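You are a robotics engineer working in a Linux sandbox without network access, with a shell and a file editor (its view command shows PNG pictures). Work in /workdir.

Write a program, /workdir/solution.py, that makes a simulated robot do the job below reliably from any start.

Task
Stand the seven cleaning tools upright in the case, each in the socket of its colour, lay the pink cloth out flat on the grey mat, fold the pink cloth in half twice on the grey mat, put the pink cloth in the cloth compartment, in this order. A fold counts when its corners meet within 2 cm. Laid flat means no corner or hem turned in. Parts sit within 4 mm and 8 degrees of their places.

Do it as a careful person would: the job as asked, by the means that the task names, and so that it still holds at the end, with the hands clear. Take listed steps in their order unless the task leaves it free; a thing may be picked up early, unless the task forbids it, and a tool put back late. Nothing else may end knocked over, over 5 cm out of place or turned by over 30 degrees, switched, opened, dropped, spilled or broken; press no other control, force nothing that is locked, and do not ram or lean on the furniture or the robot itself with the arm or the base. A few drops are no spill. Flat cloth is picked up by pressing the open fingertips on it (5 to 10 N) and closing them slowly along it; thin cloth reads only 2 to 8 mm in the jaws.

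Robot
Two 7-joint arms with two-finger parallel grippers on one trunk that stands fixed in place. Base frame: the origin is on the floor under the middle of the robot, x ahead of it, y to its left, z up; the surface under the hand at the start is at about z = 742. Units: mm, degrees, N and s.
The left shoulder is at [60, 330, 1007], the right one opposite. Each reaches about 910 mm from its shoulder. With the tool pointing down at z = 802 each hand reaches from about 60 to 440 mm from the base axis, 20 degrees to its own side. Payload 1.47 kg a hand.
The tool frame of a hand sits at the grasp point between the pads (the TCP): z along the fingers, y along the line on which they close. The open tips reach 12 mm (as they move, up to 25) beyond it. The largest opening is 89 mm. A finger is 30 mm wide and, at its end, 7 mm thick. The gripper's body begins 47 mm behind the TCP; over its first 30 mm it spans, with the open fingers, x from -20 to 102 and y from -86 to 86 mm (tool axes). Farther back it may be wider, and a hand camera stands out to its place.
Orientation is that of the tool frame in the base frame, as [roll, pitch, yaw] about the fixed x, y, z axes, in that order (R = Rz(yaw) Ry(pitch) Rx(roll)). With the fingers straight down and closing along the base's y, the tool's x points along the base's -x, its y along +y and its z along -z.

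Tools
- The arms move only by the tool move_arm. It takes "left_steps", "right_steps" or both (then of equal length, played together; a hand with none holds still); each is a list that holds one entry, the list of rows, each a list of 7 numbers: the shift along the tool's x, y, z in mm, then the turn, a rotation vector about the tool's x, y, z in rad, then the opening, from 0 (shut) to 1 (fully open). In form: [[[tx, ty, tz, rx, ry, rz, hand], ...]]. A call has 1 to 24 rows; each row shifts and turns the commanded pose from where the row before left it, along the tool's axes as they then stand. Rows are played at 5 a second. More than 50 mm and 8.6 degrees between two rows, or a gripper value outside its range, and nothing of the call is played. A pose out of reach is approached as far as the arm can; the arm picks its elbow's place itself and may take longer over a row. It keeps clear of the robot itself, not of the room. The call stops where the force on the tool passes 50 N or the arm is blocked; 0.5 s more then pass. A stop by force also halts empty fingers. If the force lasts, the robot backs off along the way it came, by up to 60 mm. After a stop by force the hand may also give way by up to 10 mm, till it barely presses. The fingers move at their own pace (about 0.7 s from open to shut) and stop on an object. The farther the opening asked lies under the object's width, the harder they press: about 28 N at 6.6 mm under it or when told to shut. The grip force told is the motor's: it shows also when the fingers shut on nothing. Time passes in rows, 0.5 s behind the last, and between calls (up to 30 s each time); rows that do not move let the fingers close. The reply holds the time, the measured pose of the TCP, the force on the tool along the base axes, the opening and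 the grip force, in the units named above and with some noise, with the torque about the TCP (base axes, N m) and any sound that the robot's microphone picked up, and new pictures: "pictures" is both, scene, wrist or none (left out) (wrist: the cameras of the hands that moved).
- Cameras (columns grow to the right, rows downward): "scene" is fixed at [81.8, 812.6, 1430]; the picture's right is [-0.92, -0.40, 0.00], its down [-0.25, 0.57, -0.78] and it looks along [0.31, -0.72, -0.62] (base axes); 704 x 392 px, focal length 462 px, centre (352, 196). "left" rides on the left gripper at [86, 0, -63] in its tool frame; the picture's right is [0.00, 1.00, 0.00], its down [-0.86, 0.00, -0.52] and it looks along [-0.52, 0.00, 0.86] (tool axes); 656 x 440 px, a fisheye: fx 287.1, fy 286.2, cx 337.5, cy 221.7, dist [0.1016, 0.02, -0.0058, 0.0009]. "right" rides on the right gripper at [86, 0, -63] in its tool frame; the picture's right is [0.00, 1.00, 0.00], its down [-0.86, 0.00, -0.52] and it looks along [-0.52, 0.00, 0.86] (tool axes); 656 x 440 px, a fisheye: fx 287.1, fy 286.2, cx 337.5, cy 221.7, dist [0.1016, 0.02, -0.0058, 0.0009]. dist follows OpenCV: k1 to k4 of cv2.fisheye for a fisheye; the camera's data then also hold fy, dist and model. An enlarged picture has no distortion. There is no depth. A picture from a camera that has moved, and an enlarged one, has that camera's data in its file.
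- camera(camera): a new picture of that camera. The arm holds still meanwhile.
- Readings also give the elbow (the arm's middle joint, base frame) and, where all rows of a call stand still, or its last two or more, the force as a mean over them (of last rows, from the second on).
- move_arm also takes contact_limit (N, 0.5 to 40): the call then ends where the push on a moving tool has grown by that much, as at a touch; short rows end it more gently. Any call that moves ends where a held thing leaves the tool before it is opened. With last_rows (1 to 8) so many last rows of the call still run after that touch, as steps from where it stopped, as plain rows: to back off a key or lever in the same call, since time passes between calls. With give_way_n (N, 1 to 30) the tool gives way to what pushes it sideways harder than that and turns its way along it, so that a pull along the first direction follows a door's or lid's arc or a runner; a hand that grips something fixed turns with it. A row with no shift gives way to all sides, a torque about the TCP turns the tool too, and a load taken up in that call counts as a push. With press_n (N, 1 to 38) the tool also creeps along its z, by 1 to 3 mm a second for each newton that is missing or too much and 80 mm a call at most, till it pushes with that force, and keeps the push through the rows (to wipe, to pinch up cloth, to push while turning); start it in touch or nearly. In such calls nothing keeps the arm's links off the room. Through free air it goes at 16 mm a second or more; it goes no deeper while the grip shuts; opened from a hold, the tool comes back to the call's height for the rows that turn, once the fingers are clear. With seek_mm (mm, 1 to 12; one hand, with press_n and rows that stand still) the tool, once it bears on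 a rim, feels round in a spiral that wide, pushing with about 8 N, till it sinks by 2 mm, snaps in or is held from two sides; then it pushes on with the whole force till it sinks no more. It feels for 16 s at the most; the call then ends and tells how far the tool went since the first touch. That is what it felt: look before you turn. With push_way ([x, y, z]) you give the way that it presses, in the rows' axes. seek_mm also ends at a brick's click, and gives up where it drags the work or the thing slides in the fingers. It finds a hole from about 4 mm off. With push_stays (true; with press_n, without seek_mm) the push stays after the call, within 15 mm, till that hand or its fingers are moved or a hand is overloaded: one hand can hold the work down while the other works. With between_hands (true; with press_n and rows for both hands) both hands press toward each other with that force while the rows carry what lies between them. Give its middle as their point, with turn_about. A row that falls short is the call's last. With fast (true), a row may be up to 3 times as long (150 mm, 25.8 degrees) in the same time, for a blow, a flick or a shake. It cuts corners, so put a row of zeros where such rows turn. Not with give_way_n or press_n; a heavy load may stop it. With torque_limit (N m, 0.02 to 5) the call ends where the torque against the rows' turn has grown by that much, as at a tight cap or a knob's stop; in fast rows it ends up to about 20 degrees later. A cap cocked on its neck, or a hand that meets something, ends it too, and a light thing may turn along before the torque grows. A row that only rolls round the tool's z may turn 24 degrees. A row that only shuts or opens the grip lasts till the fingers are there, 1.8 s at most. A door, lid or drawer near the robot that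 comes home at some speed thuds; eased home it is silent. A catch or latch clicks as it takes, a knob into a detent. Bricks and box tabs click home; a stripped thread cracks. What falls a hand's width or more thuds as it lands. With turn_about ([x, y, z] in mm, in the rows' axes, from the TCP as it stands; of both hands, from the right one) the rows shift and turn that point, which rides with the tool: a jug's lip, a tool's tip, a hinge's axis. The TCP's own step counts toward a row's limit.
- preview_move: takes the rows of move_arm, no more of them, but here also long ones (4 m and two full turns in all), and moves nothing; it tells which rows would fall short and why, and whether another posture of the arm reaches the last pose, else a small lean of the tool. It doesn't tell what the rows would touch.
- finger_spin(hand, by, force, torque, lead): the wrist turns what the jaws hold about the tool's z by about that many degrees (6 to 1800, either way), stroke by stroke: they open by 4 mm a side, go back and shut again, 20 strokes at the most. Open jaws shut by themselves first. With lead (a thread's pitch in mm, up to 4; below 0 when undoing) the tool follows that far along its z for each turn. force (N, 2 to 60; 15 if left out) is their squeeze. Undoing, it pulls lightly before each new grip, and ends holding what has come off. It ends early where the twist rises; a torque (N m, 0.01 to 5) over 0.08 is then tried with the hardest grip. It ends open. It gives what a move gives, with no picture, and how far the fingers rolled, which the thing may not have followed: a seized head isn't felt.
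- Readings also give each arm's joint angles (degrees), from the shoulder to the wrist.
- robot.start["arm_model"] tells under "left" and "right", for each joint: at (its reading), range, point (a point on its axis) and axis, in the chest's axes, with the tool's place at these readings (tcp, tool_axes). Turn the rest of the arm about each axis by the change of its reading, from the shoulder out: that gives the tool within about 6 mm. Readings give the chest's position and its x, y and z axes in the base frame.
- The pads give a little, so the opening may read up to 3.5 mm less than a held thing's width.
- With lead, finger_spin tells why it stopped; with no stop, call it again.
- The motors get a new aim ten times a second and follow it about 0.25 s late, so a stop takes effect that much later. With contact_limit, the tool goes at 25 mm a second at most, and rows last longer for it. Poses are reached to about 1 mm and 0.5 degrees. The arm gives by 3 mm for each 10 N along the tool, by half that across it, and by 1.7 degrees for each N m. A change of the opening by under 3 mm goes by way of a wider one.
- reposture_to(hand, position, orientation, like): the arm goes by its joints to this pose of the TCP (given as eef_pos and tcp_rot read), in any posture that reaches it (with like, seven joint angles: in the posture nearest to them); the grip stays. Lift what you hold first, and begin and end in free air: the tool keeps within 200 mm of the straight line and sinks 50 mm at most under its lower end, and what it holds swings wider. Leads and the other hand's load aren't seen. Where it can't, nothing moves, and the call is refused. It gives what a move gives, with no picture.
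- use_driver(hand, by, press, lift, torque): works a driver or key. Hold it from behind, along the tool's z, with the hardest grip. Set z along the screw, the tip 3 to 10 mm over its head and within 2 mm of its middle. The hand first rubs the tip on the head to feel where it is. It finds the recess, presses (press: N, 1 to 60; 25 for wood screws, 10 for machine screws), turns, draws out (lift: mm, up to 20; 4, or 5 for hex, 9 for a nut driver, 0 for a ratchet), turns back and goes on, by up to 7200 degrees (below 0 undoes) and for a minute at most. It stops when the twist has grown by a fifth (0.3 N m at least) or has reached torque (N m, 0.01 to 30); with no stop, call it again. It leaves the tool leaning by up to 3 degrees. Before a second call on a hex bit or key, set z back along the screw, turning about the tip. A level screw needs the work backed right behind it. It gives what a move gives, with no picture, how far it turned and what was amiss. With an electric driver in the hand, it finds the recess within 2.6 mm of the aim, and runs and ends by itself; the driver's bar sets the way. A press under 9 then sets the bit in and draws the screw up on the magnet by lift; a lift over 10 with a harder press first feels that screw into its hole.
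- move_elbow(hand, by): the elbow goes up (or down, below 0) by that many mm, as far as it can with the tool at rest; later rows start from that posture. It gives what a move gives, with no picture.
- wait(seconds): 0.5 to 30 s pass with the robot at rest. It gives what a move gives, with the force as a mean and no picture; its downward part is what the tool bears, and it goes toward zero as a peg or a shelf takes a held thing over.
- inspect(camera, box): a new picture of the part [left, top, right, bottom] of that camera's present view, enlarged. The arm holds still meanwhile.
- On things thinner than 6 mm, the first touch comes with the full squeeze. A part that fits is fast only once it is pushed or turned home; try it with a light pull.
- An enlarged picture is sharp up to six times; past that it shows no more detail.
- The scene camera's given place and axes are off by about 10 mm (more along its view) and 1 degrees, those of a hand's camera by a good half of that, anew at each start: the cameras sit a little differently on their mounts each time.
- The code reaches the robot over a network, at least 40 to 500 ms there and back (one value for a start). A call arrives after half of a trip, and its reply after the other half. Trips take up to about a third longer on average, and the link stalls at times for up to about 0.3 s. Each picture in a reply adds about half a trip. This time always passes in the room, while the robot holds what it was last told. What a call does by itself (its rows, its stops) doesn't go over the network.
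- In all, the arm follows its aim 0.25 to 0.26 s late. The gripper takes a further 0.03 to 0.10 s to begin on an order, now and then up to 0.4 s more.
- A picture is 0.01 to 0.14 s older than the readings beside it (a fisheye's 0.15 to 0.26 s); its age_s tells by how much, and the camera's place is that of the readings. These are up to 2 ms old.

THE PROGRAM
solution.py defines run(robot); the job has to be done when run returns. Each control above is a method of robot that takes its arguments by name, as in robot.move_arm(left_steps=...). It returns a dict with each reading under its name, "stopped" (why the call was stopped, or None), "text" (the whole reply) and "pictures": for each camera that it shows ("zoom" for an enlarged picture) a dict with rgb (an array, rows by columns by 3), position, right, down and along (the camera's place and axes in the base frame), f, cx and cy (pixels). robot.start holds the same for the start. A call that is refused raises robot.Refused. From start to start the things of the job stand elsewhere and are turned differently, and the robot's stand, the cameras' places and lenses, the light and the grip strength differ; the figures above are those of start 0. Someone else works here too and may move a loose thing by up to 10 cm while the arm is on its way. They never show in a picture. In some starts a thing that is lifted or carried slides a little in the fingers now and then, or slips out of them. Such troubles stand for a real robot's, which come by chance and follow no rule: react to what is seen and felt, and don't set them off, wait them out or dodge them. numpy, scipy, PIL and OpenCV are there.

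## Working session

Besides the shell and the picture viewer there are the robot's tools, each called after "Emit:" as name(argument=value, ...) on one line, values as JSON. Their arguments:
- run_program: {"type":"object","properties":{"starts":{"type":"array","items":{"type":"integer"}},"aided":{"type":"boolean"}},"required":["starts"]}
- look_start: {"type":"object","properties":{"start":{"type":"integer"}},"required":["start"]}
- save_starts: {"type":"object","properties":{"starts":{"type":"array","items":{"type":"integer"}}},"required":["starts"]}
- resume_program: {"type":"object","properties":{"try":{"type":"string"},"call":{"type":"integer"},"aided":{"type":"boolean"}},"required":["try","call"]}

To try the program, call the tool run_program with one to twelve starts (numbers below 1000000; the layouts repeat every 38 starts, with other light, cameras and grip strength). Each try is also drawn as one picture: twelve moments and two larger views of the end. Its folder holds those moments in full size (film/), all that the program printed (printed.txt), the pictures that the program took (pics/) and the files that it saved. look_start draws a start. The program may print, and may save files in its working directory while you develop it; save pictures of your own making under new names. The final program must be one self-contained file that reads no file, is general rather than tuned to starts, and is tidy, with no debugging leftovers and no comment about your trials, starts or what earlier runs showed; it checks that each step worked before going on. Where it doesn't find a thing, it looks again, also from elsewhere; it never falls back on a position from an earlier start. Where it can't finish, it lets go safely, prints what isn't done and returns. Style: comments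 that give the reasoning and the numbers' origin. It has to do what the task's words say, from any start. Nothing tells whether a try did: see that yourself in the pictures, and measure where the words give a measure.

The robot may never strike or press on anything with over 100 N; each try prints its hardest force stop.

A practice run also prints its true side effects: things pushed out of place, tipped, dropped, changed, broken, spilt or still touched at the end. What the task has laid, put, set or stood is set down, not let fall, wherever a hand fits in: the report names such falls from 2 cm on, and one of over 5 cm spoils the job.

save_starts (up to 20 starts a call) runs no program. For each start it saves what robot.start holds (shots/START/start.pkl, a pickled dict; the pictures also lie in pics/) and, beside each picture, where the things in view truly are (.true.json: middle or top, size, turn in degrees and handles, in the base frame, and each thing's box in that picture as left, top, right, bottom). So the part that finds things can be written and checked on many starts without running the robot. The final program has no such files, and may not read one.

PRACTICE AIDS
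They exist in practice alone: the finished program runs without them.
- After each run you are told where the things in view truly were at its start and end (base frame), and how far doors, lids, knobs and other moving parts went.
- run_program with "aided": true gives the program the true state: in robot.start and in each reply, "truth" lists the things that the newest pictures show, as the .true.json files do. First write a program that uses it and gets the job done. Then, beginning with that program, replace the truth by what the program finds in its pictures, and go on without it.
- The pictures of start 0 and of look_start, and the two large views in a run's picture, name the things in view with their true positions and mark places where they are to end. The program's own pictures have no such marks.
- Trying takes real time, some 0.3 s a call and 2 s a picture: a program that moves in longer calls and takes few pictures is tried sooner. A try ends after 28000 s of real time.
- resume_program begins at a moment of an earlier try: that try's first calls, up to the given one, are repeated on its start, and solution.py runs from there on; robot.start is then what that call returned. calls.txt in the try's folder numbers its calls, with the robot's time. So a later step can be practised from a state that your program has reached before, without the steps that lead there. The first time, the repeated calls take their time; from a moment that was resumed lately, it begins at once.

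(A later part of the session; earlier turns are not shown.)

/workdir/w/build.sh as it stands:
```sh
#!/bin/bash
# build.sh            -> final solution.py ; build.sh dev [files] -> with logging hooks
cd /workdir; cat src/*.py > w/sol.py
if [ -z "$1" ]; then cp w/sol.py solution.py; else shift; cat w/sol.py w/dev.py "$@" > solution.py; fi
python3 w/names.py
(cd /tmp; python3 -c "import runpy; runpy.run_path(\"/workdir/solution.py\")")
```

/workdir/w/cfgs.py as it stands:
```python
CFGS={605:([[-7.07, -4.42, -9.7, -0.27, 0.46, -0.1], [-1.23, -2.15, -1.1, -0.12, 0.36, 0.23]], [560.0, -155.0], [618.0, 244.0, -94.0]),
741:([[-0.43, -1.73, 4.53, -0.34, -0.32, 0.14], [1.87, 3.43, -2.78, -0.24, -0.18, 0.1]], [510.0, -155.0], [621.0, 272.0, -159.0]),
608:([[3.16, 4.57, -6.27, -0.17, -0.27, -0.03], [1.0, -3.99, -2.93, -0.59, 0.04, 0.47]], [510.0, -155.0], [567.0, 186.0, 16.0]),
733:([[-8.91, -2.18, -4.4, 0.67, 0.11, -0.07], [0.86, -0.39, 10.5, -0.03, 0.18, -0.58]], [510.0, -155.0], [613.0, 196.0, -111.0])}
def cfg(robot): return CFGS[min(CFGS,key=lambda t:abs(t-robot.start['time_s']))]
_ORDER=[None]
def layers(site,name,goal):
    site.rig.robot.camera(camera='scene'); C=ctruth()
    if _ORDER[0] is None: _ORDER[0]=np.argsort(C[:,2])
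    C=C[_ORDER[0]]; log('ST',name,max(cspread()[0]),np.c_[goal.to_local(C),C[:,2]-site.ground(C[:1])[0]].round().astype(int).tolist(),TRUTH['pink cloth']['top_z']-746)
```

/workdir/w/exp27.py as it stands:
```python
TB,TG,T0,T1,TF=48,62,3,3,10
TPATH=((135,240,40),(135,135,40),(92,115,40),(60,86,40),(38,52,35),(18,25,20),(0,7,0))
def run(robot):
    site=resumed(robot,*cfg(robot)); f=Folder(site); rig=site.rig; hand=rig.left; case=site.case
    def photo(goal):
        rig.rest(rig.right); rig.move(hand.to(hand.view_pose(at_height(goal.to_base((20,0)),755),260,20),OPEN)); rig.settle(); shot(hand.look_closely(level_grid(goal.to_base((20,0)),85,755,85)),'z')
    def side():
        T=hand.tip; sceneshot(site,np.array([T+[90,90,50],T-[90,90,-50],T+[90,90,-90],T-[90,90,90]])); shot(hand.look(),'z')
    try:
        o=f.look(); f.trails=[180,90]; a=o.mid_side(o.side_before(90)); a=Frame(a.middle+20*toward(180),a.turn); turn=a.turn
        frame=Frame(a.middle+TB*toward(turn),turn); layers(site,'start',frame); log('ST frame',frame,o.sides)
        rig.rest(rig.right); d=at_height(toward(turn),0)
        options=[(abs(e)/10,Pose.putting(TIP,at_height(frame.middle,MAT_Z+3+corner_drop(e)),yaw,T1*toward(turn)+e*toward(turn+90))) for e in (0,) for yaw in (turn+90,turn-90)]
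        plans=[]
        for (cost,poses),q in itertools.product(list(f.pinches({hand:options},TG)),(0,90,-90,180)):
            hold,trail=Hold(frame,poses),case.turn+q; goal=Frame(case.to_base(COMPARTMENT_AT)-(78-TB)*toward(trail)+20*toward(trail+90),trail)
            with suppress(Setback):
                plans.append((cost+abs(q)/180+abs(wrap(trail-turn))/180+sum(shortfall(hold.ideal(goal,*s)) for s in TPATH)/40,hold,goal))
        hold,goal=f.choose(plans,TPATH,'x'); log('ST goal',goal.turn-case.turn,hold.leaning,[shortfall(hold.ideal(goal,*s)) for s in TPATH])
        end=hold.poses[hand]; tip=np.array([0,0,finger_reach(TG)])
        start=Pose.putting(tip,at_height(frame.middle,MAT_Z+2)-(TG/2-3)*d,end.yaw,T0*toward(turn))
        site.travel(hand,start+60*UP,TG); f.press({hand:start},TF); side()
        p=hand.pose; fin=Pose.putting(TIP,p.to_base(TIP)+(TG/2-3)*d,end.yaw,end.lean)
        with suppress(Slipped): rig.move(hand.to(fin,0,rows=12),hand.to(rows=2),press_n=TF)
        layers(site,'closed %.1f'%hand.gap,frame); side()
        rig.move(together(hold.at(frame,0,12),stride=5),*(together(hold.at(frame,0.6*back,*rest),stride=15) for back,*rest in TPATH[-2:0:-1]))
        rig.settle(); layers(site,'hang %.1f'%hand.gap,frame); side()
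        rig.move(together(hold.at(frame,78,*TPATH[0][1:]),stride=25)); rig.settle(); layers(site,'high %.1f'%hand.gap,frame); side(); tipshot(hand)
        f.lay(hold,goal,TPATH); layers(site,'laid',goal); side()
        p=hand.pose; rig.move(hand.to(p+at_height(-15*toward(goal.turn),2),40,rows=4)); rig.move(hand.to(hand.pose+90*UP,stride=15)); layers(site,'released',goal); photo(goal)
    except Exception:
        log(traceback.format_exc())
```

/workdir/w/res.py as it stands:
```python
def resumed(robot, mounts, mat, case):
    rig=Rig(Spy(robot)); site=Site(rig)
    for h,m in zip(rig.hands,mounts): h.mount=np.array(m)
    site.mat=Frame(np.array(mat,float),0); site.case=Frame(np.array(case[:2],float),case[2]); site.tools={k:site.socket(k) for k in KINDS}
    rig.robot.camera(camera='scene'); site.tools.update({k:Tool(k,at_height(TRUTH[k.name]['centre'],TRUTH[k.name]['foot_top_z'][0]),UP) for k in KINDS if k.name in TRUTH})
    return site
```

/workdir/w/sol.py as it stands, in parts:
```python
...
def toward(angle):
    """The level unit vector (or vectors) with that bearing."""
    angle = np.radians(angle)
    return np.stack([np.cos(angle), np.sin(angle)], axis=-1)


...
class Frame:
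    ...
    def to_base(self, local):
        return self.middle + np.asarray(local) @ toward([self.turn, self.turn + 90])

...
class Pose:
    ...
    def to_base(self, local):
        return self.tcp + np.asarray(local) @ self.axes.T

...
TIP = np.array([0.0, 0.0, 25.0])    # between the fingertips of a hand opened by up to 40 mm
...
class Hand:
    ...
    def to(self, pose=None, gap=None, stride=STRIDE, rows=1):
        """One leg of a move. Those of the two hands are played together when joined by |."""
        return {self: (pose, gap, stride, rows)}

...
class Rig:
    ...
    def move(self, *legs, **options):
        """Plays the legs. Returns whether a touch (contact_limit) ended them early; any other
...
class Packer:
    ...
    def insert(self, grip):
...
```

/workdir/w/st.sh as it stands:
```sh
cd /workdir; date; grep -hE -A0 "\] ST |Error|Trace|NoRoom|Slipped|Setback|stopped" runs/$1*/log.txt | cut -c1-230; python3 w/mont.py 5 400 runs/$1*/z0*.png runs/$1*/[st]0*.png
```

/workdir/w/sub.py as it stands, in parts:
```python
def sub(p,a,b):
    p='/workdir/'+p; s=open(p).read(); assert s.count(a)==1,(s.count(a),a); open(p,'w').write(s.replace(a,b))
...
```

Emit:
resume_program(try="087_start72", call=366, aided=true)

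```text
start 72: the program ran to its end; ended at 659 s after 44 calls; force stops 0; side effects: none; picture: runs/092_start72/film.png
truly, at the start (base frame, mm): black kit case middle [567.0, 186.0, 755.0], turned 16.0 degrees; blue screen spray middle [555.0, 417.0, 788.0], turned -69.0 degrees; red air duster middle [351.0, 394.0, 792.0], turned -154.0 degrees; purple dropper bottle middle [362.0, 148.0, 779.0], turned -159.0 degrees; yellow keyboard brush middle [411.0, 353.0, 783.0], turned -110.0 degrees; green gel pot middle [448.0, 433.0, 768.0], turned 152.0 degrees; orange swab tube middle [311.0, 117.0, 782.0], turned -117.0 degrees; teal lens pen middle [321.0, 239.0, 778.0], turned 50.0 degrees; pink cloth middle [526.0, -103.0, 762.0], its own corners [[477.0, -30.0, 753.0], [516.0, -92.0, 743.0], [469.0, -133.0, 754.0], [602.0, -35.0, 743.0]], 26% lying open; grey mat top [510.0, -155.0, 742.0], turned -90.0 degrees; cloth compartment top [619.0, 201.0, 746.0], turned 16.0 degrees
truly, at the end (base frame, mm): black kit case middle [567.0, 186.0, 755.0], turned 16.0 degrees; blue screen spray middle [433.0, 211.0, 794.0], turned -97.0 degrees; red air duster middle [449.0, 151.0, 798.0], turned 148.0 degrees; purple dropper bottle middle [467.0, 91.0, 785.0], turned -179.0 degrees; yellow keyboard brush middle [482.0, 232.0, 789.0], turned 177.0 degrees; green gel pot middle [493.0, 188.0, 774.0], turned 119.0 degrees; orange swab tube middle [508.0, 143.0, 788.0], turned -135.0 degrees; teal lens pen middle [519.0, 100.0, 784.0], turned 44.0 degrees; pink cloth middle [619.0, 204.0, 753.0], its own corners [[544.0, 238.0, 756.0], [534.0, 240.0, 747.0], [532.0, 240.0, 749.0], [549.0, 255.0, 753.0]], 24% lying open; grey mat top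 [510.0, -155.0, 742.0], turned -90.0 degrees; cloth compartment top [619.0, 201.0, 746.0], turned 16.0 degrees
truly, parts that move: light switch rocker turns from -7 (shut) to 7 (open) degrees: 7 at the start, 7 to 7 on the way, 7 at the end
```

```bash
cd /workdir; w/st.sh 092
```

```text
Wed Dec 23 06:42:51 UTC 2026
[10 615s] ST start 10 [[89, 42, 1], [90, 40, 3], [89, 38, 6], [90, 40, 11]] 25.0
[10 615s] ST frame Frame(middle=array([ 386.6, -183.6]), turn=86.91434894644263) [129.8 136.4 124.8 141.8]
--
[11 618s] ST goal 90.0 1 [np.float64(0.0), np.float64(0.0), np.float64(0.0), np.float64(0.0), np.float64(0.0), np.float64(0.0), np.float64(0.0)]
--
[21 632s] ST closed 8.2 13 [[89, 42, 1], [90, 40, 3], [88, 38, 6], [79, 43, 10]] 29.0
--
[26 638s] ST hang 7.2 39 [[85, 43, 32], [94, 50, 39], [108, 39, 42], [111, 49, 61]] 153.0
--
[31 641s] ST high 7.2 39 [[74, 33, 140], [85, 39, 146], [99, 30, 149], [103, 40, 166]] 263.0
--
[36 651s] ST laid 22 [[89, 51, 1], [90, 54, 3], [99, 34, 6], [84, 42, 10]] 36.0
--
[41 655s] ST released 23 [[91, 52, 1], [92, 54, 3], [101, 33, 7], [86, 43, 10]] 28.0
```

View /workdir/w/a.png

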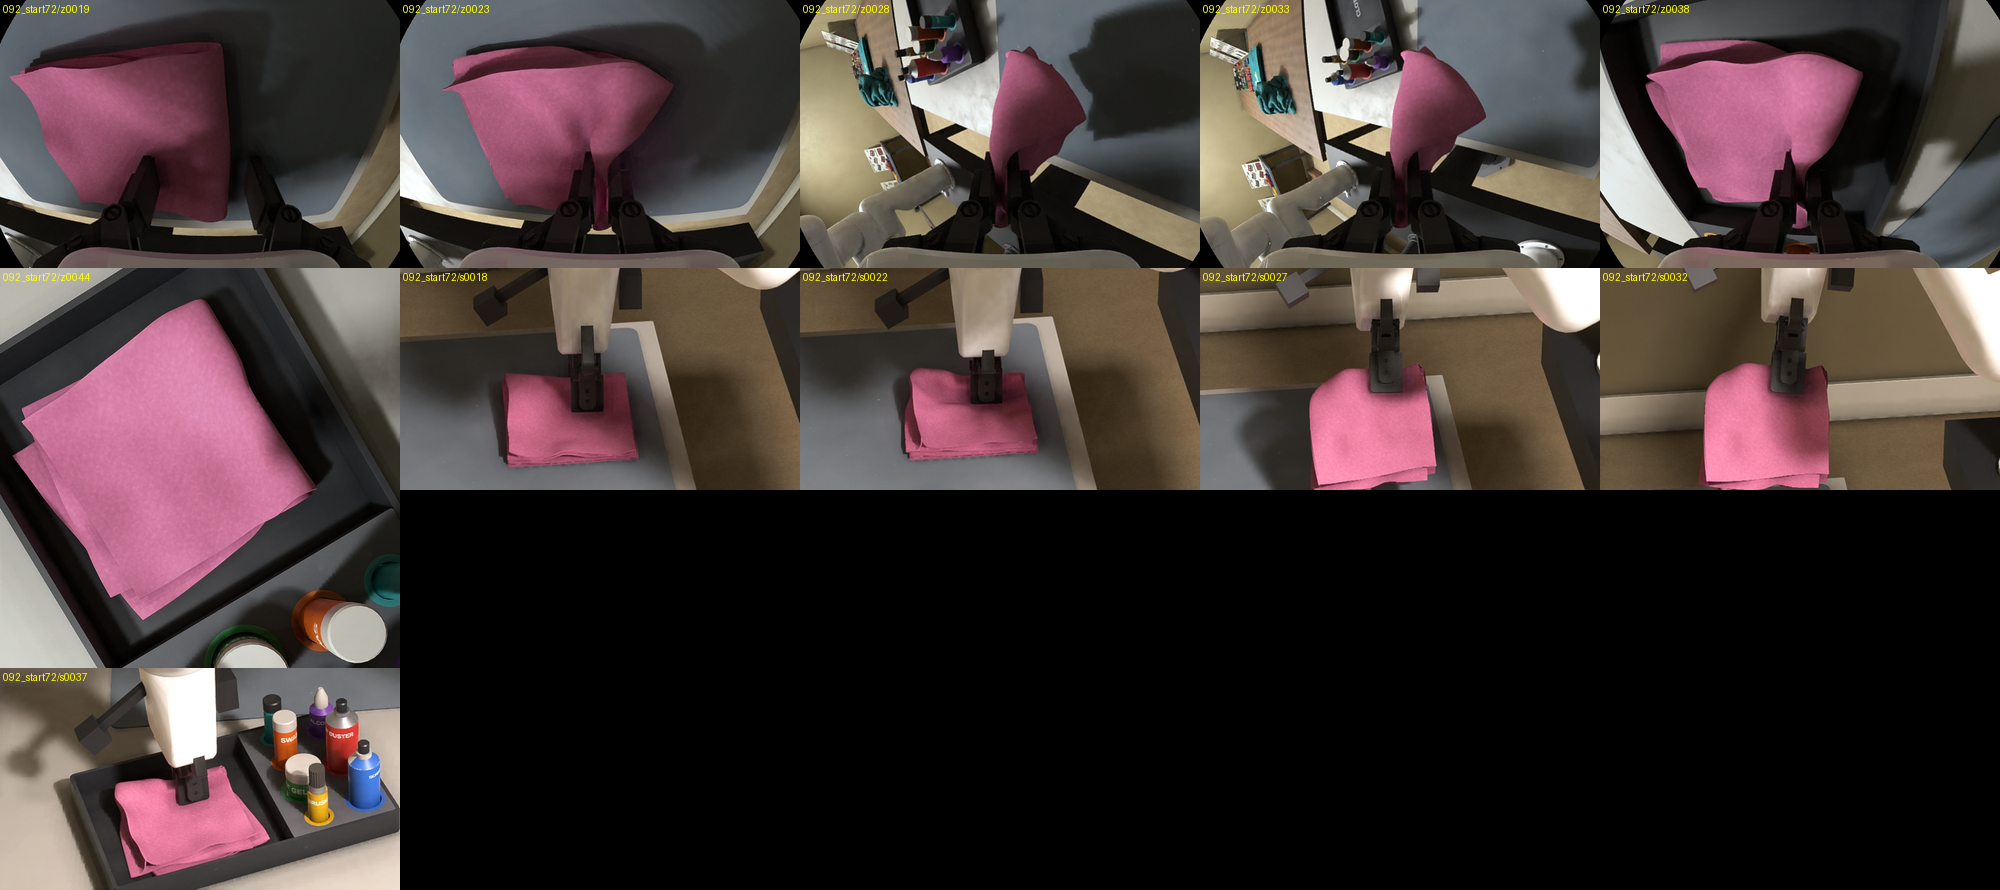

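```bash
cd /workdir; grep -A22 "ST goal" runs/092*/log.txt | grep press_n | sed -E 's/J\[[^]]*\]//g' | cut -c1-150; python3 - <<'E'
import sys; sys.path.insert(0,'w')
from sub import sub
sub('w/exp27.py','48,62,3,3,10','46,60,2,2,6')
sub('w/exp27.py','a.middle+20*toward(180)','a.middle+3*toward(180)')
sub('w/exp27.py','+20*toward(trail+90)','+3*toward(trail+90)')
sub('w/exp27.py','p.to_base(TIP)+(TG/2-3)*d','p.to_base(TIP)+(TG/2+2)*d')
sub('w/exp27.py','rig.move(hand.to(fin,0,rows=12),','rig.move(hand.to(p+3*d),hand.to(fin,0,rows=20),')
E
w/build.sh dev w/cfgs.py w/res.py w/hooks.py w/exp27.py; sed -i 's#\[st\]0\*.png#s0*.png#; s/mont.py 5 400/mont.py 6 330/' w/st.sh
```

```text
[16 628s]   . e_arm 8 {'press_n': 10} 6r L [ 386.9 -212.1  763.7] F[-1.3  2.1  9.1] M[10 -9  7] rot[ 0.2 -2.9] g63.9/3   
[20 632s]   . e_arm 14 {'press_n': 10} 17r L [ 389.1 -187.9  770.2] F[ 0.9 -4.4  9. ] M[-8  2 -3] rot[ 0.7 -2.4] g8.2/6   
```

Emit:
resume_program(try="087_start72", call=366, aided=true)

```text
start 72: the program ran to its end; ended at 660 s after 44 calls; force stops 0; side effects: none; picture: runs/093_start72/film.png
truly, at the start (base frame, mm): black kit case middle [567.0, 186.0, 755.0], turned 16.0 degrees; blue screen spray middle [555.0, 417.0, 788.0], turned -69.0 degrees; red air duster middle [351.0, 394.0, 792.0], turned -154.0 degrees; purple dropper bottle middle [362.0, 148.0, 779.0], turned -159.0 degrees; yellow keyboard brush middle [411.0, 353.0, 783.0], turned -110.0 degrees; green gel pot middle [448.0, 433.0, 768.0], turned 152.0 degrees; orange swab tube middle [311.0, 117.0, 782.0], turned -117.0 degrees; teal lens pen middle [321.0, 239.0, 778.0], turned 50.0 degrees; pink cloth middle [526.0, -103.0, 762.0], its own corners [[477.0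, -30.0, 753.0], [516.0, -92.0, 743.0], [469.0, -133.0, 754.0], [602.0, -35.0, 743.0]], 26% lying open; grey mat top [510.0, -155.0, 742.0], turned -90.0 degrees; cloth compartment top [619.0, 201.0, 746.0], turned 16.0 degrees
truly, at the end (base frame, mm): black kit case middle [567.0, 186.0, 755.0], turned 16.0 degrees; blue screen spray middle [433.0, 211.0, 794.0], turned -97.0 degrees; red air duster middle [449.0, 151.0, 798.0], turned 148.0 degrees; purple dropper bottle middle [467.0, 91.0, 785.0], turned -179.0 degrees; yellow keyboard brush middle [482.0, 232.0, 789.0], turned 177.0 degrees; green gel pot middle [493.0, 188.0, 774.0], turned 119.0 degrees; orange swab tube middle [508.0, 143.0, 788.0], turned -135.0 degrees; teal lens pen middle [519.0, 100.0, 784.0], turned 44.0 degrees; pink cloth middle [619.0, 205.0, 753.0], its own corners [[532.0, 219.0, 752.0], [533.0, 261.0, 747.0], [535.0, 231.0, 748.0], [543.0, 240.0, 751.0]], 26% lying open; grey mat top [510.0, -155.0, 742.0], turned -90.0 degrees; cloth compartment top [619.0, 201.0, 746.0], turned 16.0 degrees
truly, parts that move: light switch rocker turns from -7 (shut) to 7 (open) degrees: 7 at the start, 7 to 7 on the way, 7 at the end
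```

```bash
cd /workdir; w/st.sh 093;  grep -A22 "ST goal" runs/093*/log.txt | grep press_n | sed -E 's/J\[[^]]*\]//g' | cut -c1-150
```

```text
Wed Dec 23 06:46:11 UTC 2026
[10 615s] ST start 10 [[91, 59, 1], [91, 57, 3], [90, 55, 6], [91, 57, 11]] 25.0
[10 615s] ST frame Frame(middle=array([ 403.5, -185.8]), turn=86.95347124094874) [129.9 136.5 124.7 141.8]
--
[11 618s] ST goal 90.0 1 [np.float64(0.0), np.float64(0.0), np.float64(0.0), np.float64(0.0), np.float64(0.0), np.float64(0.0), np.float64(0.0)]
--
[21 634s] ST closed 6.4 9 [[91, 60, 1], [91, 58, 3], [90, 57, 6], [91, 59, 10]] 26.0
--
[26 639s] ST hang 4.0 80 [[77, 48, 2], [86, 54, 34], [99, 53, 41], [128, 62, 63]] 148.0
--
[31 642s] ST high 4.0 78 [[68, 40, 110], [76, 47, 141], [92, 45, 147], [118, 56, 168]] 261.0
--
[36 653s] ST laid 42 [[113, 64, 1], [83, 70, 2], [89, 60, 5], [72, 76, 7]] 33.0
--
[41 657s] ST released 42 [[113, 64, 1], [84, 70, 2], [91, 60, 5], [73, 77, 6]] 30.0
[16 628s]   . e_arm 8 {'press_n': 6} 6r L [ 402.2 -213.2  764.8] F[-1.1  0.2  5.7] M[24  2  1] rot[-0.2 -2.1] g59.6/1   
[20 634s]   . e_arm 23 {'press_n': 6} 21r L [ 404.4 -183.8  771.3] F[ 1.3 -2.   6.4] M[-5  5 -3] rot[ 0.3 -1.3] g6.4/8   
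```

View /workdir/w/a.png

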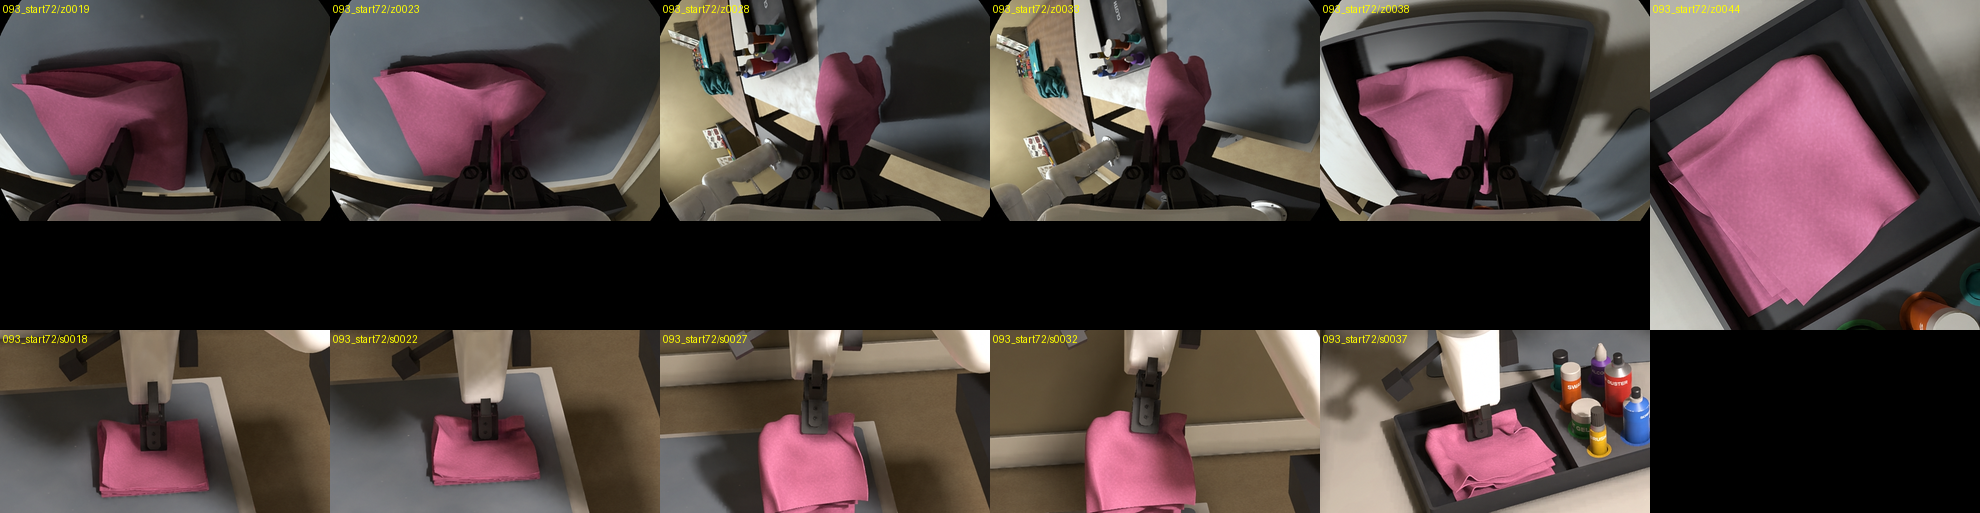

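```bash
cd /workdir; for d in runs/07[3-9]* runs/08[0-5]*; do grep -q "STOWED" $d/log.txt && echo "${d#runs/} $(grep -E "^PACKET_GAP" $d/solution.py | cut -d= -f2 | cut -c1-14) $(grep '\] stow ' $d/log.txt | tail -1| sed -E 's/np.float64//g; s/.*stow //' | cut -c1-36) F2 $(grep FOLDED $d/log.txt | tail -1 | awk '{print $5}') $(grep 'pinched' $d/log.txt | tail -1 | cut -d' ' -f5-) $(grep STOWED $d/log.txt | tail -1 | cut -d' ' -f5- | sed 's/\.0//g')"; done; sed -n '/def stow/,/def tuck_in/p' runs/077_start40/solution.py; grep -n "^PACKET\|^STOW" runs/077_start40/solution.py runs/081_start44/solution.py
```

```text
073_start7  62.0, 48.0 -44.7 -49.0 F2  3.8 corner [-3.2 -1.4 -6. ] ([3, 4, 15, 15, 17, 18], [22, 5, 7, 22]) [[-60, -57], [-66, -59], [-63, -60], [-64, -59]]
076_start7  72.0, 15.0 -47.22 -139.0 -45.0 1 [(0.0)] [(0.0) F2  5.9 corner [-5.9 -1.5 -3.9] ([5, 6, 9, 11, 11, 14], [15, 5, 5, 11]) [[-60, 56], [-62, 62], [-53, 64], [-62, 59]]
077_start40  66.0, 12.0 -49.23 138.11 45.0 1 [(0.0)] [(0.0), F2 7 4.4 corner [-1.2 -0.3 -0.1] ([2, 4, 5, 8, 8, 11], [13, 5, 7, 11]) [[-51, -67], [-56, -73], [-56, -71], [-55, -67]]
077_start41  66.0, 12.0 -47.76 -121.93 -135.0 1 [(0.0)] [(0. F2 13 2.1 corner [-4.1 -0.6 -0.8] ([8, 8, 15, 18, 18, 19], [6, 5, 5, 9]) [[42, 67], [34, 51], [49, 62], [51, 56]]
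077_start43  66.0, 12.0 -47.94 123.72 45.0 1 [(0.0)] [(0.0), F2 11 3.3 corner [-5.  -0.1  1.2] ([4, 6, 9, 9, 12, 12], [14, 5, 10, 13]) [[-56, -62], [-64, -62], [-68, -59], [-60, -63]]
077_start58  66.0, 12.0 -49.8 -127.85 -45.0 1 [(0.0)] [(0.0) F2 7 3.5 corner [-4.6 -0.6 -1.2] ([4, 7, 10, 11, 14, 18], [5, 10, 13, 14]) [[-68, 57], [-63, 65], [-60, 66], [-53, 62]]
077_start60  66.0, 12.0 -47.24 -123.25 -135.0 1 [(10.0)] [(0 F2 8 6.6 corner [-4.3 -2.2 -1. ] ([4, 12, 13, 15, 17, 19], [20, 8, 10, 19]) [[48, 77], [47, 70], [65, 71], [52, 74]]
077_start71  66.0, 12.0 -46.8 -131.85 -135.0 1 [(0.0)] [(0.0 F2 17 5.3 corner [-0.9  0.9  5. ] ([7, 8, 9, 10, 14, 15], [8, 6, 13, 5]) [[71, 60], [57, 64], [56, 60], [62, 59]]
077_start74  66.0, 12.0 -47.39 -144.56 -45.0 1 [(0.0)] [(0.0 F2 16 5.1 corner [ 5.5 -1.6 -4.9] ([2, 3, 4, 8, 10, 11], [7, 14, 9, 8]) [[-62, 59], [-56, 52], [-59, 59], [-59, 61]]
079_start7  66.0, 12.0 -47.22 -139.0 -45.0 1 [(0.0)] [(0.0) F2  4.3 corner [-4.   1.  -2.7] ([5, 9, 12, 12, 14, 19], [14, 5, 5, 9]) [[-66, 54], [-72, 49], [-57, 61], [-64, 57]]
080_start7  66.0, 12.0 -47.21 -139.0 -45.0 1 [(0.0)] [(0.0) F2  5.7 corner [-0.6  0.3  0.7] ([4, 10, 10, 11, 15, 18], [14, 5, 6, 15]) [[-58, 73], [-50, 83], [-48, 87], [-51, 80]]
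081_start38  66.0, 12.0 -49.67 -131.93 -135.0 1 [(0.0)] [(0. F2 19 6.0 corner [-4.  -0.3 -0.2] ([4, 5, 7, 7, 9, 13], [6, 11, 15, 16]) [[70, 67], [69, 62], [68, 64], [62, 61]]
081_start42  66.0, 12.0 -48.8 -90.85 -135.0 1 [(0.0)] [(15.0 F2 12 6.2 corner [0.2 1.7 0.1] ([6, 9, 11, 13, 14, 18], [10, 9, 14, 5]) [[73, 57], [67, 63], [63, 65], [66, 49]]
081_start44  66.0, 12.0 -49.62 114.64 135.0 1 [(0.0)] [(0.0) F2 15 3.7 corner [-7.7 37.1  3.4] ([5, 19, 19, 62, 65, 76], [9, 5, 5, 5]) [[68, -37], [64, 29], [51, -46], [67, -34]]
081_start46  66.0, 12.0 -50.13 -133.76 -45.0 1 [(0.0)] [(0.0 F2 11 3.6 corner [-3.6  0.5 -0.7] ([7, 13, 13, 15, 15, 19], [13, 5, 11, 12]) [[-59, 58], [-69, 67], [-58, 73], [-52, 61]]
081_start51  66.0, 12.0 -48.48 -60.5 -135.0 1 [(0.0)] [(0.0) F2 21 3.0 corner [ 8.3  0.8 -0.5] ([3, 7, 8, 10, 11, 12], [6, 8, 16, 5]) [[65, 66], [63, 64], [64, 60], [59, 58]]
081_start55  66.0, 12.0 -46.0 94.36 135.0 1 [(0.0)] [(0.0),  F2 24 4.1 corner [ 8.2 -0.4 -4.3] ([3, 6, 8, 9, 14, 17], [8, 9, 9, 10]) [[58, -67], [49, -67], [63, -63], [66, -63]]
081_start60  66.0, 12.0 -47.41 -123.16 -135.0 1 [(10.0)] [(0 F2 16 5.5 corner [-1.6 -1.8  2.4] ([6, 12, 17, 36, 42, 53], [9, 5, 5, 9]) [[50, 70], [16, 83], [65, 60], [54, 65]]
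081_start73  66.0, 12.0 -49.27 131.22 -45.0 1 [(0.0)] [(0.0) F2 14 5.2 corner [ 2.1 -1.1 -0.5] ([5, 9, 14, 15, 15, 16], [16, 6, 13, 13]) [[-60, 62], [-64, 72], [-63, 65], [-49, 71]]
083_start7  84.0, 24.0 -47.21 -137.16 -45.0 1 [(10.0)] [(0. F2  4.2 corner [-21.1   1.6  -5.4] ([12, 19, 25, 48, 53, 71], [16, 5, 5, 11]) [[-68, 56], [-86, 12], [-65, 61], [-52, 74]]
084_start7  84.0, 24.0 -47.21 -137.17 -45.0 1 [(3.0)] [(0.0 F2  6.9 corner [-16.6   2.1  -4.1] ([5, 19, 19, 30, 31, 47], [18, 5, 5, 9]) [[-69, 60], [-79, 16], [-74, 47], [-78, 46]]
085_start7  84.0, 24.0 -47.21 -137.17 -45.0 1 [(3.0)] [(0.0 F2  6.4 corner [-8.5  0.5 -3.8] ([3, 5, 8, 8, 11, 12], [14, 5, 6, 13]) [[-60, 69], [-56, 75], [-53, 76], [-58, 74]]
    def stow(self, outline):
        """The fingers stand on the mat either side of the packet's loose corner, so they gather
        up all four layers just where these have to stay together. Hanging from there, it is laid
        down along a diagonal of the compartment."""
        case, hand = self.site.case, self.rig.left
        corner = max(outline.quad, key=lambda point: point @ toward(self.trails).sum(axis=0))
        turn = bearing(outline.quad.mean(axis=0) - corner)
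        frame = Frame(corner + PACKET_BITE * toward(turn), turn)
        options = [(abs(tilt) / 3, Pose.putting(finger_reach(PACKET_GAP) * UP, at_height(frame.middle, MAT_Z + corner_drop(tilt)),
                                                yaw, tilt * toward(turn)))
                   for tilt in (0, -10, -20, 10) for yaw in (turn, turn + 180)]
        plans = []
        for (cost, poses), diagonal in itertools.product(self.pinches({hand: options}, PACKET_GAP), (45, -45, 135, -135)):
            hold, trail = Hold(frame, poses), case.turn + diagonal
            goal = Frame(case.to_base(COMPARTMENT_AT) - (92 - PACKET_BITE) * toward(trail), trail)
            with suppress(Setback):
                strain = sum(shortfall(hold.ideal(goal, *station)) for station in PACKET_PATH)
                plans.append((cost + abs(diagonal) / 180 + strain / 40, hold, goal))
        hold, goal = self.choose(plans, PACKET_PATH, "put the cloth away")
        log('stow', hold.frame.turn, goal.turn, goal.turn - case.turn, hold.leaning, [length(p.lean) for p in hold.poses.values()], [shortfall(hold.ideal(goal, *station)) for station in PACKET_PATH])
        self.hover(hold, outline, PACKET_GAP)
        self.pat(hold, frame)
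        self.pinch(hold.poses)
        self.rig.move(*(together(hold.at(frame, back / 2, *rest), stride=25) for back, *rest in PACKET_PATH[-3::-1]))
        self.lay(hold, goal, PACKET_PATH)
        self.release([hand])
        self.pat(hold, goal, CASE_FLOOR)

    def is_stowed(self):
        site, hand = self.site, self.rig.left
        middle = at_height(site.case.to_base(COMPARTMENT_AT), CASE_FLOOR)
        self.rig.move(hand.to(hand.view_pose(middle, 330, above=18), OPEN))
        self.rig.settle()
        outline = Outline.seen(hand.look_closely(level_grid(middle, 130, CASE_FLOOR, 130)), middle, 160, CASE_FLOOR + 5)
        log('stowed?', outline.sides, outline.missing, np.abs(site.case.to_local(outline.points) - COMPARTMENT_AT).max(axis=0))
        return outline is not None and np.abs(site.case.to_local(outline.points) - COMPARTMENT_AT).max() < COMPARTMENT_SIZE / 2 + 5

    def step(self):
        """Looks at the cloth and does what comes next. Tells whether that has finished the job.
        A fold that has come out badly is spread out again."""
        try:
            outline = self.look()
            if self.is_folded(outline, 2):
                self.stow(outline)
                return self.is_stowed()
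            if self.is_folded(outline, 1):
                self.fold_again(outline)
            elif self.is_flat(outline):
                self.fold_once(outline)
            else:
                self.trails = []
                self.spread(outline)
        except Astray:
            self.trails = []
            self.fetch()
        return False


# ------------------------------------------------------------------------------------------
# The job
# ------------------------------------------------------------------------------------------
def run(robot):
    troubles = Setback, robot.Refused

    def make_safe(let_go):
        for _ in range(3):
            try:
                return let_go()
            except troubles as trouble:
                print(f"While letting go: {trouble}")

    def persist(step, let_go, tries):
        """Repeats a step, each time from a new look, till it tells that its work is done."""
        for _ in range(tries):
            try:
                if step():
                    return True
            except troubles as trouble:
                print(f"Setback: {trouble}")
                make_safe(let_go)
        return False

    site = Site(Rig(robot))
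    packer, folder = Packer(site), Folder(site)
    packed = persist(site.survey, packer.let_go, 3) and persist(packer.step, packer.let_go, 14)
    stowed = packed and persist(folder.step, folder.let_go, 24)
    # The cloth has been carried past the tools, so they get a last look.
    packed = persist(packer.step, packer.let_go, 4) if stowed else packed
    make_safe(packer.let_go)

    undone = [f"stand the {kind.name} in its socket" for kind in KINDS if not (packed or site.packed(kind))]
    if not stowed:
        undone += ["lay the cloth out flat and fold it", "fold it a second time", "put it in its compartment"][len(folder.trails):]
    print("Not done: " + "; ".join(undone) if undone else "The kit is packed.")
# ---- development hooks (not part of the final program)
import builtins, time as _time, traceback, pickle, json as _json
np.set_printoptions(precision=1, suppress=True, linewidth=250)
_log = open('log.txt', 'w'); TRUTH = {}; _N = [0]; _T0 = _time.time(); _SIM=[0]
def log(*a): builtins.print('[%d %.0fs]' % (_N[0], _SIM[0]), *[round(float(v),2) if isinstance(v,(float,np.floating)) else v for v in a], file=_log, flush=True)
def print(*a, **k): log('PRINT', *a)
class Spy:
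    def __init__(s, robot):
        s._r = robot; s.Refused = robot.Refused; s.start = dict(robot.start); s._note(robot.start)
        if s.start.get('time_s') != 0.0:
            s.start = dict(s.wait(seconds=0.5)); s.start['pictures'] = {c: s.camera(camera=c)['pictures'][c] for c in ('left', 'right')}
    def _note(s, r):
        for t in r.get('truth') or []: TRUTH[t['name']] = t
        _SIM[0] = r.get('time_s', _SIM[0])
    def __getattr__(s, name):
        def call(**kw):
            t = _time.time(); r = getattr(s._r, name)(**kw); _N[0] += 1; s._note(r)
            if name in ('move_arm', 'reposture_to', 'move_elbow'):
                hs = [h for h in ('left', 'right') if h + '_steps' in kw or kw.get('hand') == h]
                log('  .', name[-5:], len(kw.get(hs[0] + '_steps', [[]])[0]), {k: v for k, v in kw.items() if 'steps' not in k and name == 'move_arm'} or '', '%.0fr' % (_time.time() - t),
                    *['%s %s F%s%s g%.1f/%.0f J%s' % (h[0].upper(), np.array(r[h + '_eef_pos']), np.array(r[h + '_force']), ' M%s rot%s' % (np.rint(100 * np.array(r[h + '_moment']) @ Rotation.from_euler('xyz', r[h + '_tcp_rot'], degrees=True).as_matrix()).astype(int), np.degrees(np.arcsin(Rotation.from_euler('xyz', r[h + '_tcp_rot'], degrees=True).as_matrix()[2, :2]))) if 'press_n' in kw else '', r[h + '_finger_gap'], r[h + '_grasp_force'], np.round(r[h + '_joint angles']).astype(int)) for h in hs], r['text'].split('time_s')[0].strip()[:260].replace('\n', ' '), (r['stopped'] or '')[:110])
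            return r
        return call
def ctruth():
    t = TRUTH.get('pink cloth'); return np.array(t['own_corners']) if t else np.zeros((0, 3))
_seen = Outline.seen.__func__
def _draw(o):
    view, middle, half, z, n, C = o._dev; pitch = half / 250
    im = view.resample(view.rgb, level_grid(middle, half, z, pitch)); im = np.ascontiguousarray((255 * np.clip(im / 255,0,1) ** .75).astype('u1').transpose(1, 0, 2)[::-1, ::-1, ::-1])
    px = lambda p: tuple(np.rint(250 - (np.array(p)[:2] - middle[:2])[::-1] / pitch).astype(int).tolist())
    for p, h in zip(o.points[::8], o.heights[::8]):
        if h > 3: cv2.circle(im, px(p), 2, (255, 100, 0) if h < 11 else (0, 0, 255), -1)
    for i, c in enumerate(C):
        p = px(view.on_level(view.project(c), z)); cv2.circle(im, p, 7, (0, 255, 255), 1); cv2.putText(im, str(i) + ('^%d' % (c[2] - 742) if c[2] > 746 else ''), (p[0] - 20, p[1] - 9), 0, .7, (0, 255, 255), 2)
    for c in o.corners:
        if c.promise > .03: cv2.circle(im, px(c.at), 2, (0, 255, 0), -1); cv2.putText(im, '%d' % (100 * c.promise), px(c.at + 25 * pitch * c.sides.sum(0)), 0, .7, (0, 255, 0), 2)
    del o.__dict__['corners']
    for p in getattr(o, '_marks', []):
        for y in (-27, 27): cv2.line(im, px(p.to_base([-15, y, 24])), px(p.to_base([15, y, 24])), (255, 255, 255), 2)
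    cv2.imwrite('%s%04d.png' % ('o' if half > 150 else 'c', n), im)
def _seen2(cls, view, middle, half, z=MAT_Z):
    o = _seen(cls, view, middle, half, z)
    if half > 400 or o is None: return o
    o._dev = view, middle, half, z, _N[0], ctruth(); _draw(o)
    pickle.dump(dict(pic={k: v for k, v in view.picture.items() if k != 'rgb'}, png=cv2.imencode('.png', view.picture['rgb'])[1], position=view.position, axes=view.axes, middle=middle, half=half, z=z, truth=ctruth(), open=TRUTH.get('pink cloth', {}).get('lies_open')), open('o%04d.pkl' % _N[0], 'wb'))
    if half > 150: log('outline area', o.share, 'open', TRUTH.get('pink cloth', {}).get('lies_open'), 'top', TRUTH.get('pink cloth', {}).get('top_z'), 'truth', ctruth().astype(int).tolist())
    return o
Outline.seen = classmethod(_seen2)
_fit_mount = fit_mount
def fit_mount(s, c, d):
    r = _fit_mount(s, c, d); log('mount', np.round(r[0], 2).tolist(), r[1].middle, r[1].turn, 'err', np.round(r[2], 2).tolist(), [len(x[1]) for x in s]); return r
def _hook(obj, name, after):
    f = getattr(obj, name) if not isinstance(obj, dict) else obj[name]
    def g(*a, **k):
        r = f(*a, **k); after(r, *a, **k); return r
    if isinstance(obj, dict): obj[name] = g
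    else: setattr(obj, name, g)
def terr(t): return None if t is None else str((t.at(t.kind.height / 2) - TRUTH[t.kind.name]["centre"]) if t.kind.name in TRUTH else t.foot) + ("" if t.upright else "LYING" + str(t.axis))
_hook(Site, 'spot_tool', lambda r, s, k, v, *a: a or log('  spot', k.name, len(v), terr(r)))
_hook(Site, 'follow_case', lambda r, s, v: log('  case', r, len(ring_middles(v, s.case)), s.case.middle, s.case.turn))
_hook(globals(), 'refit_tool', lambda r, v, t: log('  refit', t.kind.name, r and r.foot - t.foot, terr(r)))
_hook(globals(), 'refit_held', lambda r, v, t, p: log('  held', t.kind.name, r and (r.foot - t.foot) @ p.axes))
_hook(Packer, 'choose_grip', lambda g, s, t: None)

def _pre(obj, name, before):
    f = getattr(obj, name)
    def g(*a, **k): before(*a, **k); return f(*a, **k)
    setattr(obj, name, g)
_pre(Packer, 'take', lambda s, g, p: log('grip', g.kind.name, g.hand.name[0], g.tilt))
def shot(v, tag='t'): cv2.imwrite('%s%04d.png' % (tag, _N[0]), np.asarray(v.picture['rgb'])[..., ::-1])
def tipshot(hand): hand.rig.settle(); shot(hand.look_closely(hand.pose.to_base(TIP + np.array([[0, -55, -30], [30, 75, 45]]))))
def sceneshot(site, pts):
    rig=site.rig
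    if not hasattr(site,'sv'): site.sv=View(rig.robot.camera(camera='scene')['pictures']['scene'],np.zeros(6))
    p=np.clip(site.sv.project(pts),0,site.sv.size-1); shot(View(rig.robot.inspect(camera='scene',box=[int(v) for v in (*p.min(0),*p.max(0))])['pictures']['zoom'],np.zeros(6)),'s')
def _after_pinch(r, s, poses, *a, **k):
    for h in poses:
        tipshot(h); log('pinched', h.name[0], h.gap, 'corner', min((h.pose.to_local(c) - TIP for c in ctruth()), key=length, default=None))
def _mark(s, hold, o, *a):
    o._marks = list(hold.poses.values()); _draw(o)
def cspread():
    C = ctruth(); return sorted(int(length(a - b)) for a, b in itertools.combinations(C, 2) if length(a - b) < 120), (C[:, 2] - 742).tolist()
_hook(Handler, 'pinch', _after_pinch)
_pre(Handler, 'hover', _mark)
_hook(Outline, 'measure_heights', lambda r, o, *a: _draw(o))
_hook(Handler, 'stretch', lambda r, s, h, *a: log('taut', *[length(np.subtract(*(p.to_base(TIP) for p in x.poses.values()))) for x in (h, r)]))
def stage(site, name, hands=None, pic=False):
    rig = site.rig; hands = hands or rig.hands
    if pic:
        T = np.array([h.tip for h in hands]); sceneshot(site, np.r_[T + [120, 120, 20], T - [120, 120, -20], at_height(T + [120, 120, 0], 742), at_height(T - [120, 120, 0], 742)])
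    else: rig.robot.camera(camera='scene')
    C = ctruth(); log('STAGE', name, cspread()[0], 'top', TRUTH['pink cloth']['top_z'] - 742, *[h.name[0] + str(length(C - h.tip).astype(int)) for h in hands], (C - [0, 0, 742]).astype(int).tolist())
def keep(v,h,tag='p',**k):
    pickle.dump(dict(pic={k: x for k, x in v.picture.items() if k != 'rgb'}, png=cv2.imencode('.png', v.picture['rgb'])[1], position=v.position, axes=v.axes, white=v.white, tip=h.tip, yaw=h.pose.yaw, truth=ctruth(), **k), open(tag+'%04d.pkl' % _N[0], 'wb')); shot(v,tag)
_LAST=[None]; _HOLD=[None]; _BOOK=[None]
def rel(site,name,goal,hands=None):
    if hands:
        T=np.array([h.tip for h in hands]); sceneshot(site, np.r_[T+[100,100,30],T-[100,100,-30],at_height(T+[100,100,0],742),at_height(T-[100,100,0],742)])
    else: site.rig.robot.camera(camera='scene')
    C=ctruth(); log(name,'max',max(cspread()[0],default=0),np.c_[goal.to_local(C),C[:,2]-742].round().astype(int).tolist(),'top',TRUTH['pink cloth']['top_z']-742)
_pre(Handler,'lay',lambda s,hold,g,path:path==PACKET_PATH and (_HOLD.__setitem__(0,(hold,g)),rel(s.site,'hang',hold.frame,list(hold.poses))))
_hook(Handler,'lay',lambda r,s,hold,g,path:path==FOLD_PATH and rel(s.site,'ONCE',g))
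_hook(Folder,'fold_once',lambda r,s,o:rel(s.site,'FOLDED',s.site.mat))
_hook(Folder,'scoop',lambda r,s,p:(rel(s.site,'scooped %.1f'%s.rig.right.gap,s.site.mat),shot(s.rig.right.look())))
_hook(Folder,'fold_again',lambda r,s,o:rel(s.site,'FOLDED',s.site.mat))
_hook(Folder,'is_stowed',lambda r,s:log('STOWED',r,cspread(),(s.site.case.to_local(ctruth())-COMPARTMENT_AT).round().tolist()))
def tipshot(h): pass
def _limit(s,*a):
    if _SIM[0]>LIMIT: raise TimeoutError
_pre(Folder,'spread',_limit); _pre(Folder,'draw_out',_limit)
LIMIT=9999
_run=run
def run(robot):
    try: _run(Spy(robot))
    except TimeoutError: log('TIME')
    except Exception: log(traceback.format_exc())
LIMIT=760
runs/077_start40/solution.py:1977:PACKET_PATH = ((175, 305, -45), (175, 195, -45), (135, 135, -40), (80, 75, -30), (25, 30, -15), (0, 12, -5))
runs/077_start40/solution.py:1983:PACKET_GAP, PACKET_BITE = 66.0, 12.0
runs/081_start44/solution.py:2029:PACKET_PATH = ((152, 290, -45), (152, 180, -45), (136, 135, -40), (85, 75, -30), (28, 30, -15), (0, 12, -5))
runs/081_start44/solution.py:2035:PACKET_GAP, PACKET_BITE = 66.0, 12.0
```

```bash
cd /workdir; for s in 44 60 42 46 73; do grep -A30 "\] stow " runs/081_start$s/log.txt | grep -E "PATTED|hang|e_arm (12|8) .*8.0" | sed -E 's/J\[[^]]*\]//g' | cut -c1-140; grep -E "stowed\?|folded\? 2" runs/081_start$s/log.txt | tail -2; done; grep -h "stowed?" runs/08[17]*/log.txt | cut -d' ' -f4-; python3 w/mont.py 4 480 $(for s in 44 60; do ls runs/081_start$s/o0*.png | tail -3 | sed -n '1p;3p'; ls runs/081_start$s/s0*.png | tail -1; done)
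```

```text
[389 666s]   . e_arm 8 {'press_n': 8.0} 6r L [390.1   3.5 761.4] F[-1.3 -0.7  5. ] M[-5 -7 -1] rot[ 0.1 -0. ] g66.6/0   
[390 676s]   . e_arm 12 {'press_n': 8.0} 30r L [390.4   4.4 766.8] F[0.9 1.5 7.6] M[ 2 -7  3] rot[ 0.1 -0. ] g4.4/6   
[394 681s] hang max 20 [[93, 2, 303], [76, -40, 64], [94, 4, 283], [96, 3, 288]] top 303.0
[420 728s] stowed? [ 97.  151.8 127.4 129.5] [ 4.1 11.   4.3  6.8] 14.67
[423 731s] stowed? [ 97.  152.  127.4 129.3] [ 4.2 10.9  4.3  6.5] 15.14
[388 710s]   . e_arm 8 {'press_n': 8.0} 5r L [ 449.3 -103.2  763.5] F[-3.   3.3  9.3] M[-8  2  1] rot[-9.9 -0.1] g66.9/2   
[389 720s]   . e_arm 12 {'press_n': 8.0} 31r L [ 450.9 -105.   768.9] F[-2.2  0.6  8.6] M[-4  8  5] rot[-9.4 -0. ] g5.5/6   
[393 725s] hang max 7 [[88, -1, 292], [77, -32, 96], [90, 2, 286], [89, -1, 291]] top 319.0
[402 747s]   . e_arm 8 {'press_n': 5.0} 9r L [830.7 282.8 778. ] F[-1.3 -0.3  4.5] M[-3  6 -2] rot[-15.8 -10.5] g0.0/22   
[403 749s]   . e_arm 8  5r L [828.8 281.6 820.3] F[-0.3 -0.1 -0.6] g66.0/0   
[406 759s]   . e_arm 8  3r R [ 544.3 -180.3 1081. ] F[ 0.7 -0.5  0.5] g88.8/0   
[409 764s]   . e_arm 8  3r R [ 358.9 -497.2 1031.3] F[-1.1 -0.7  0.4] g88.8/0   
[372 682s] folded? 2 [129.3 138.6 132.1 141.7] [2.8 0.9 1.9 1.6]
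[412 768s] stowed? [124.1 110.9 137.5 123.1] [ 3.6  1.8 12.2  2.4] -11.29
[390 713s]   . e_arm 8 {'press_n': 8.0} 6r L [451.2  -2.3 761.4] F[-2.6  1.3  5.2] M[0 1 0] rot[0.  0.2] g66.7/1   
[391 722s]   . e_arm 12 {'press_n': 8.0} 26r L [453.6  -1.7 767.1] F[2.1 2.1 9.2] M[  6 -12   2] rot[ 0.3 -0.1] g6.2/5   
[395 727s] hang max 30 [[86, -4, 299], [89, 0, 299], [90, -2, 314], [91, -2, 284]] top 314.0
[374 686s] folded? 2 [129.1 139.2 127.  140.2] [2.7 1.1 1.9 3. ]
[415 771s] stowed? [123.1 120.6 116.3 131.3] [2.2 3.6 3.7 3.7] -9.18
[386 632s]   . e_arm 8 {'press_n': 8.0} 3r L [406.2 -50.  761.5] F[-2.9  3.8  7.1] M[ 0 -6  2] rot[ 0. -0.] g66.8/1   
[387 637s]   . e_arm 12 {'press_n': 8.0} 17r L [405.6 -52.6 766.8] F[-2.9 -0.8  7.3] M[-11   0  -2] rot[ 0.  -0.2] g3.6/22   
[391 642s] hang max 18 [[93, 1, 304], [88, 0, 286], [87, 1, 295], [98, 1, 297]] top 309.0
[401 663s]   . e_arm 8  4r L [705.8 278.1 820.6] F[ 0.2  0.2 -0.2] g66.0/0   
[370 606s] folded? 2 [129.6 138.5 126.8 140.4] [1.8 1.2 0.2 2.9]
[410 679s] stowed? [136.3 123.4 131.4 120.6] [ 2.7 15.7  2.2  1.4] -16.42
[386 729s]   . e_arm 8 {'press_n': 8.0} 5r L [403.4   0.2 761.3] F[-1.4  0.2  5.6] M[ -7 -10   5] rot[0.1 0. ] g66.3/0   
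[387 737s]   . e_arm 12 {'press_n': 8.0} 24r L [402.8   0.3 766.8] F[-1.2  0.8  7.5] M[-1 -2 -3] rot[0. 0.] g5.2/4   
[391 742s] hang max 19 [[93, -2, 306], [95, 0, 287], [97, -1, 298], [100, 0, 297]] top 312.0
[370 698s] folded? 2 [127.5 132.2 133.  146.8] [4.8 2.  3.9 5.4]
[412 789s] stowed? [123.2 125.7 122.9 140.3] [9.8 1.7 1.5 1.8] -15.57
[133.2 123.3 130.5 137.5] [5.5 1.1 1.7 1.8] -13.42
[123.1 120.6 116.3 131.3] [2.2 3.6 3.7 3.7] -9.18
[ 97.1 152.3 127.1 129. ] [ 3.9 10.7  4.2  6.7] 15.14
[ 97.1 151.9 127.5 129.5] [ 4.4 10.9  4.4  6.7] 15.28
[ 97.  151.8 127.4 129.5] [ 4.1 11.   4.3  6.8] 14.67
[ 97.  152.  127.4 129.3] [ 4.2 10.9  4.3  6.5] 15.14
[136.3 123.4 131.4 120.6] [ 2.7 15.7  2.2  1.4] -16.42
[120.3 136.2 120.6 127.6] [3.2 4.5 6.5 1.2] -20.88
[124.3 129.7 137.8 133.4] [4.5 0.2 4.3 4.4] -18.98
[124.1 110.9 137.5 123.1] [ 3.6  1.8 12.2  2.4] -11.29
[123.2 125.7 122.9 140.3] [9.8 1.7 1.5 1.8] -15.57
[130.6 120.8 136.9 129.4] [6.9 2.7 6.9 4.7] -5.77
[134.  115.8 125.2 119.4] [3.3 2.1 0.5 0.6] -6.01
[134.1 124.6 128.7 135.6] [3.6 1.3 1.9 1.6] -17.65
[118.3 107.7 138.5 117.4] [4.5 4.1 7.6 0.9] -11.34
[126.2 134.2 139.7 128.6] [1.5 2.9 2.1 2.3] -3.63
[126.2 121.2 133.5 112. ] [2.7 2.7 5.4 0.8] -14.49
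[126.6 126.1 134.5 138.3] [7.2 1.1 9.1 0.7] 3.4
[122.5 128.3 135.1 136.4] [7.  0.8 9.2 0.4] -2.08
[119.9 125.  119.3 137.3] [8.1 3.2 1.  2.6] -18.24
[103.6 131.1 124.6 117.9] [3.4 0.4 2.2 6.6] -13.8
```

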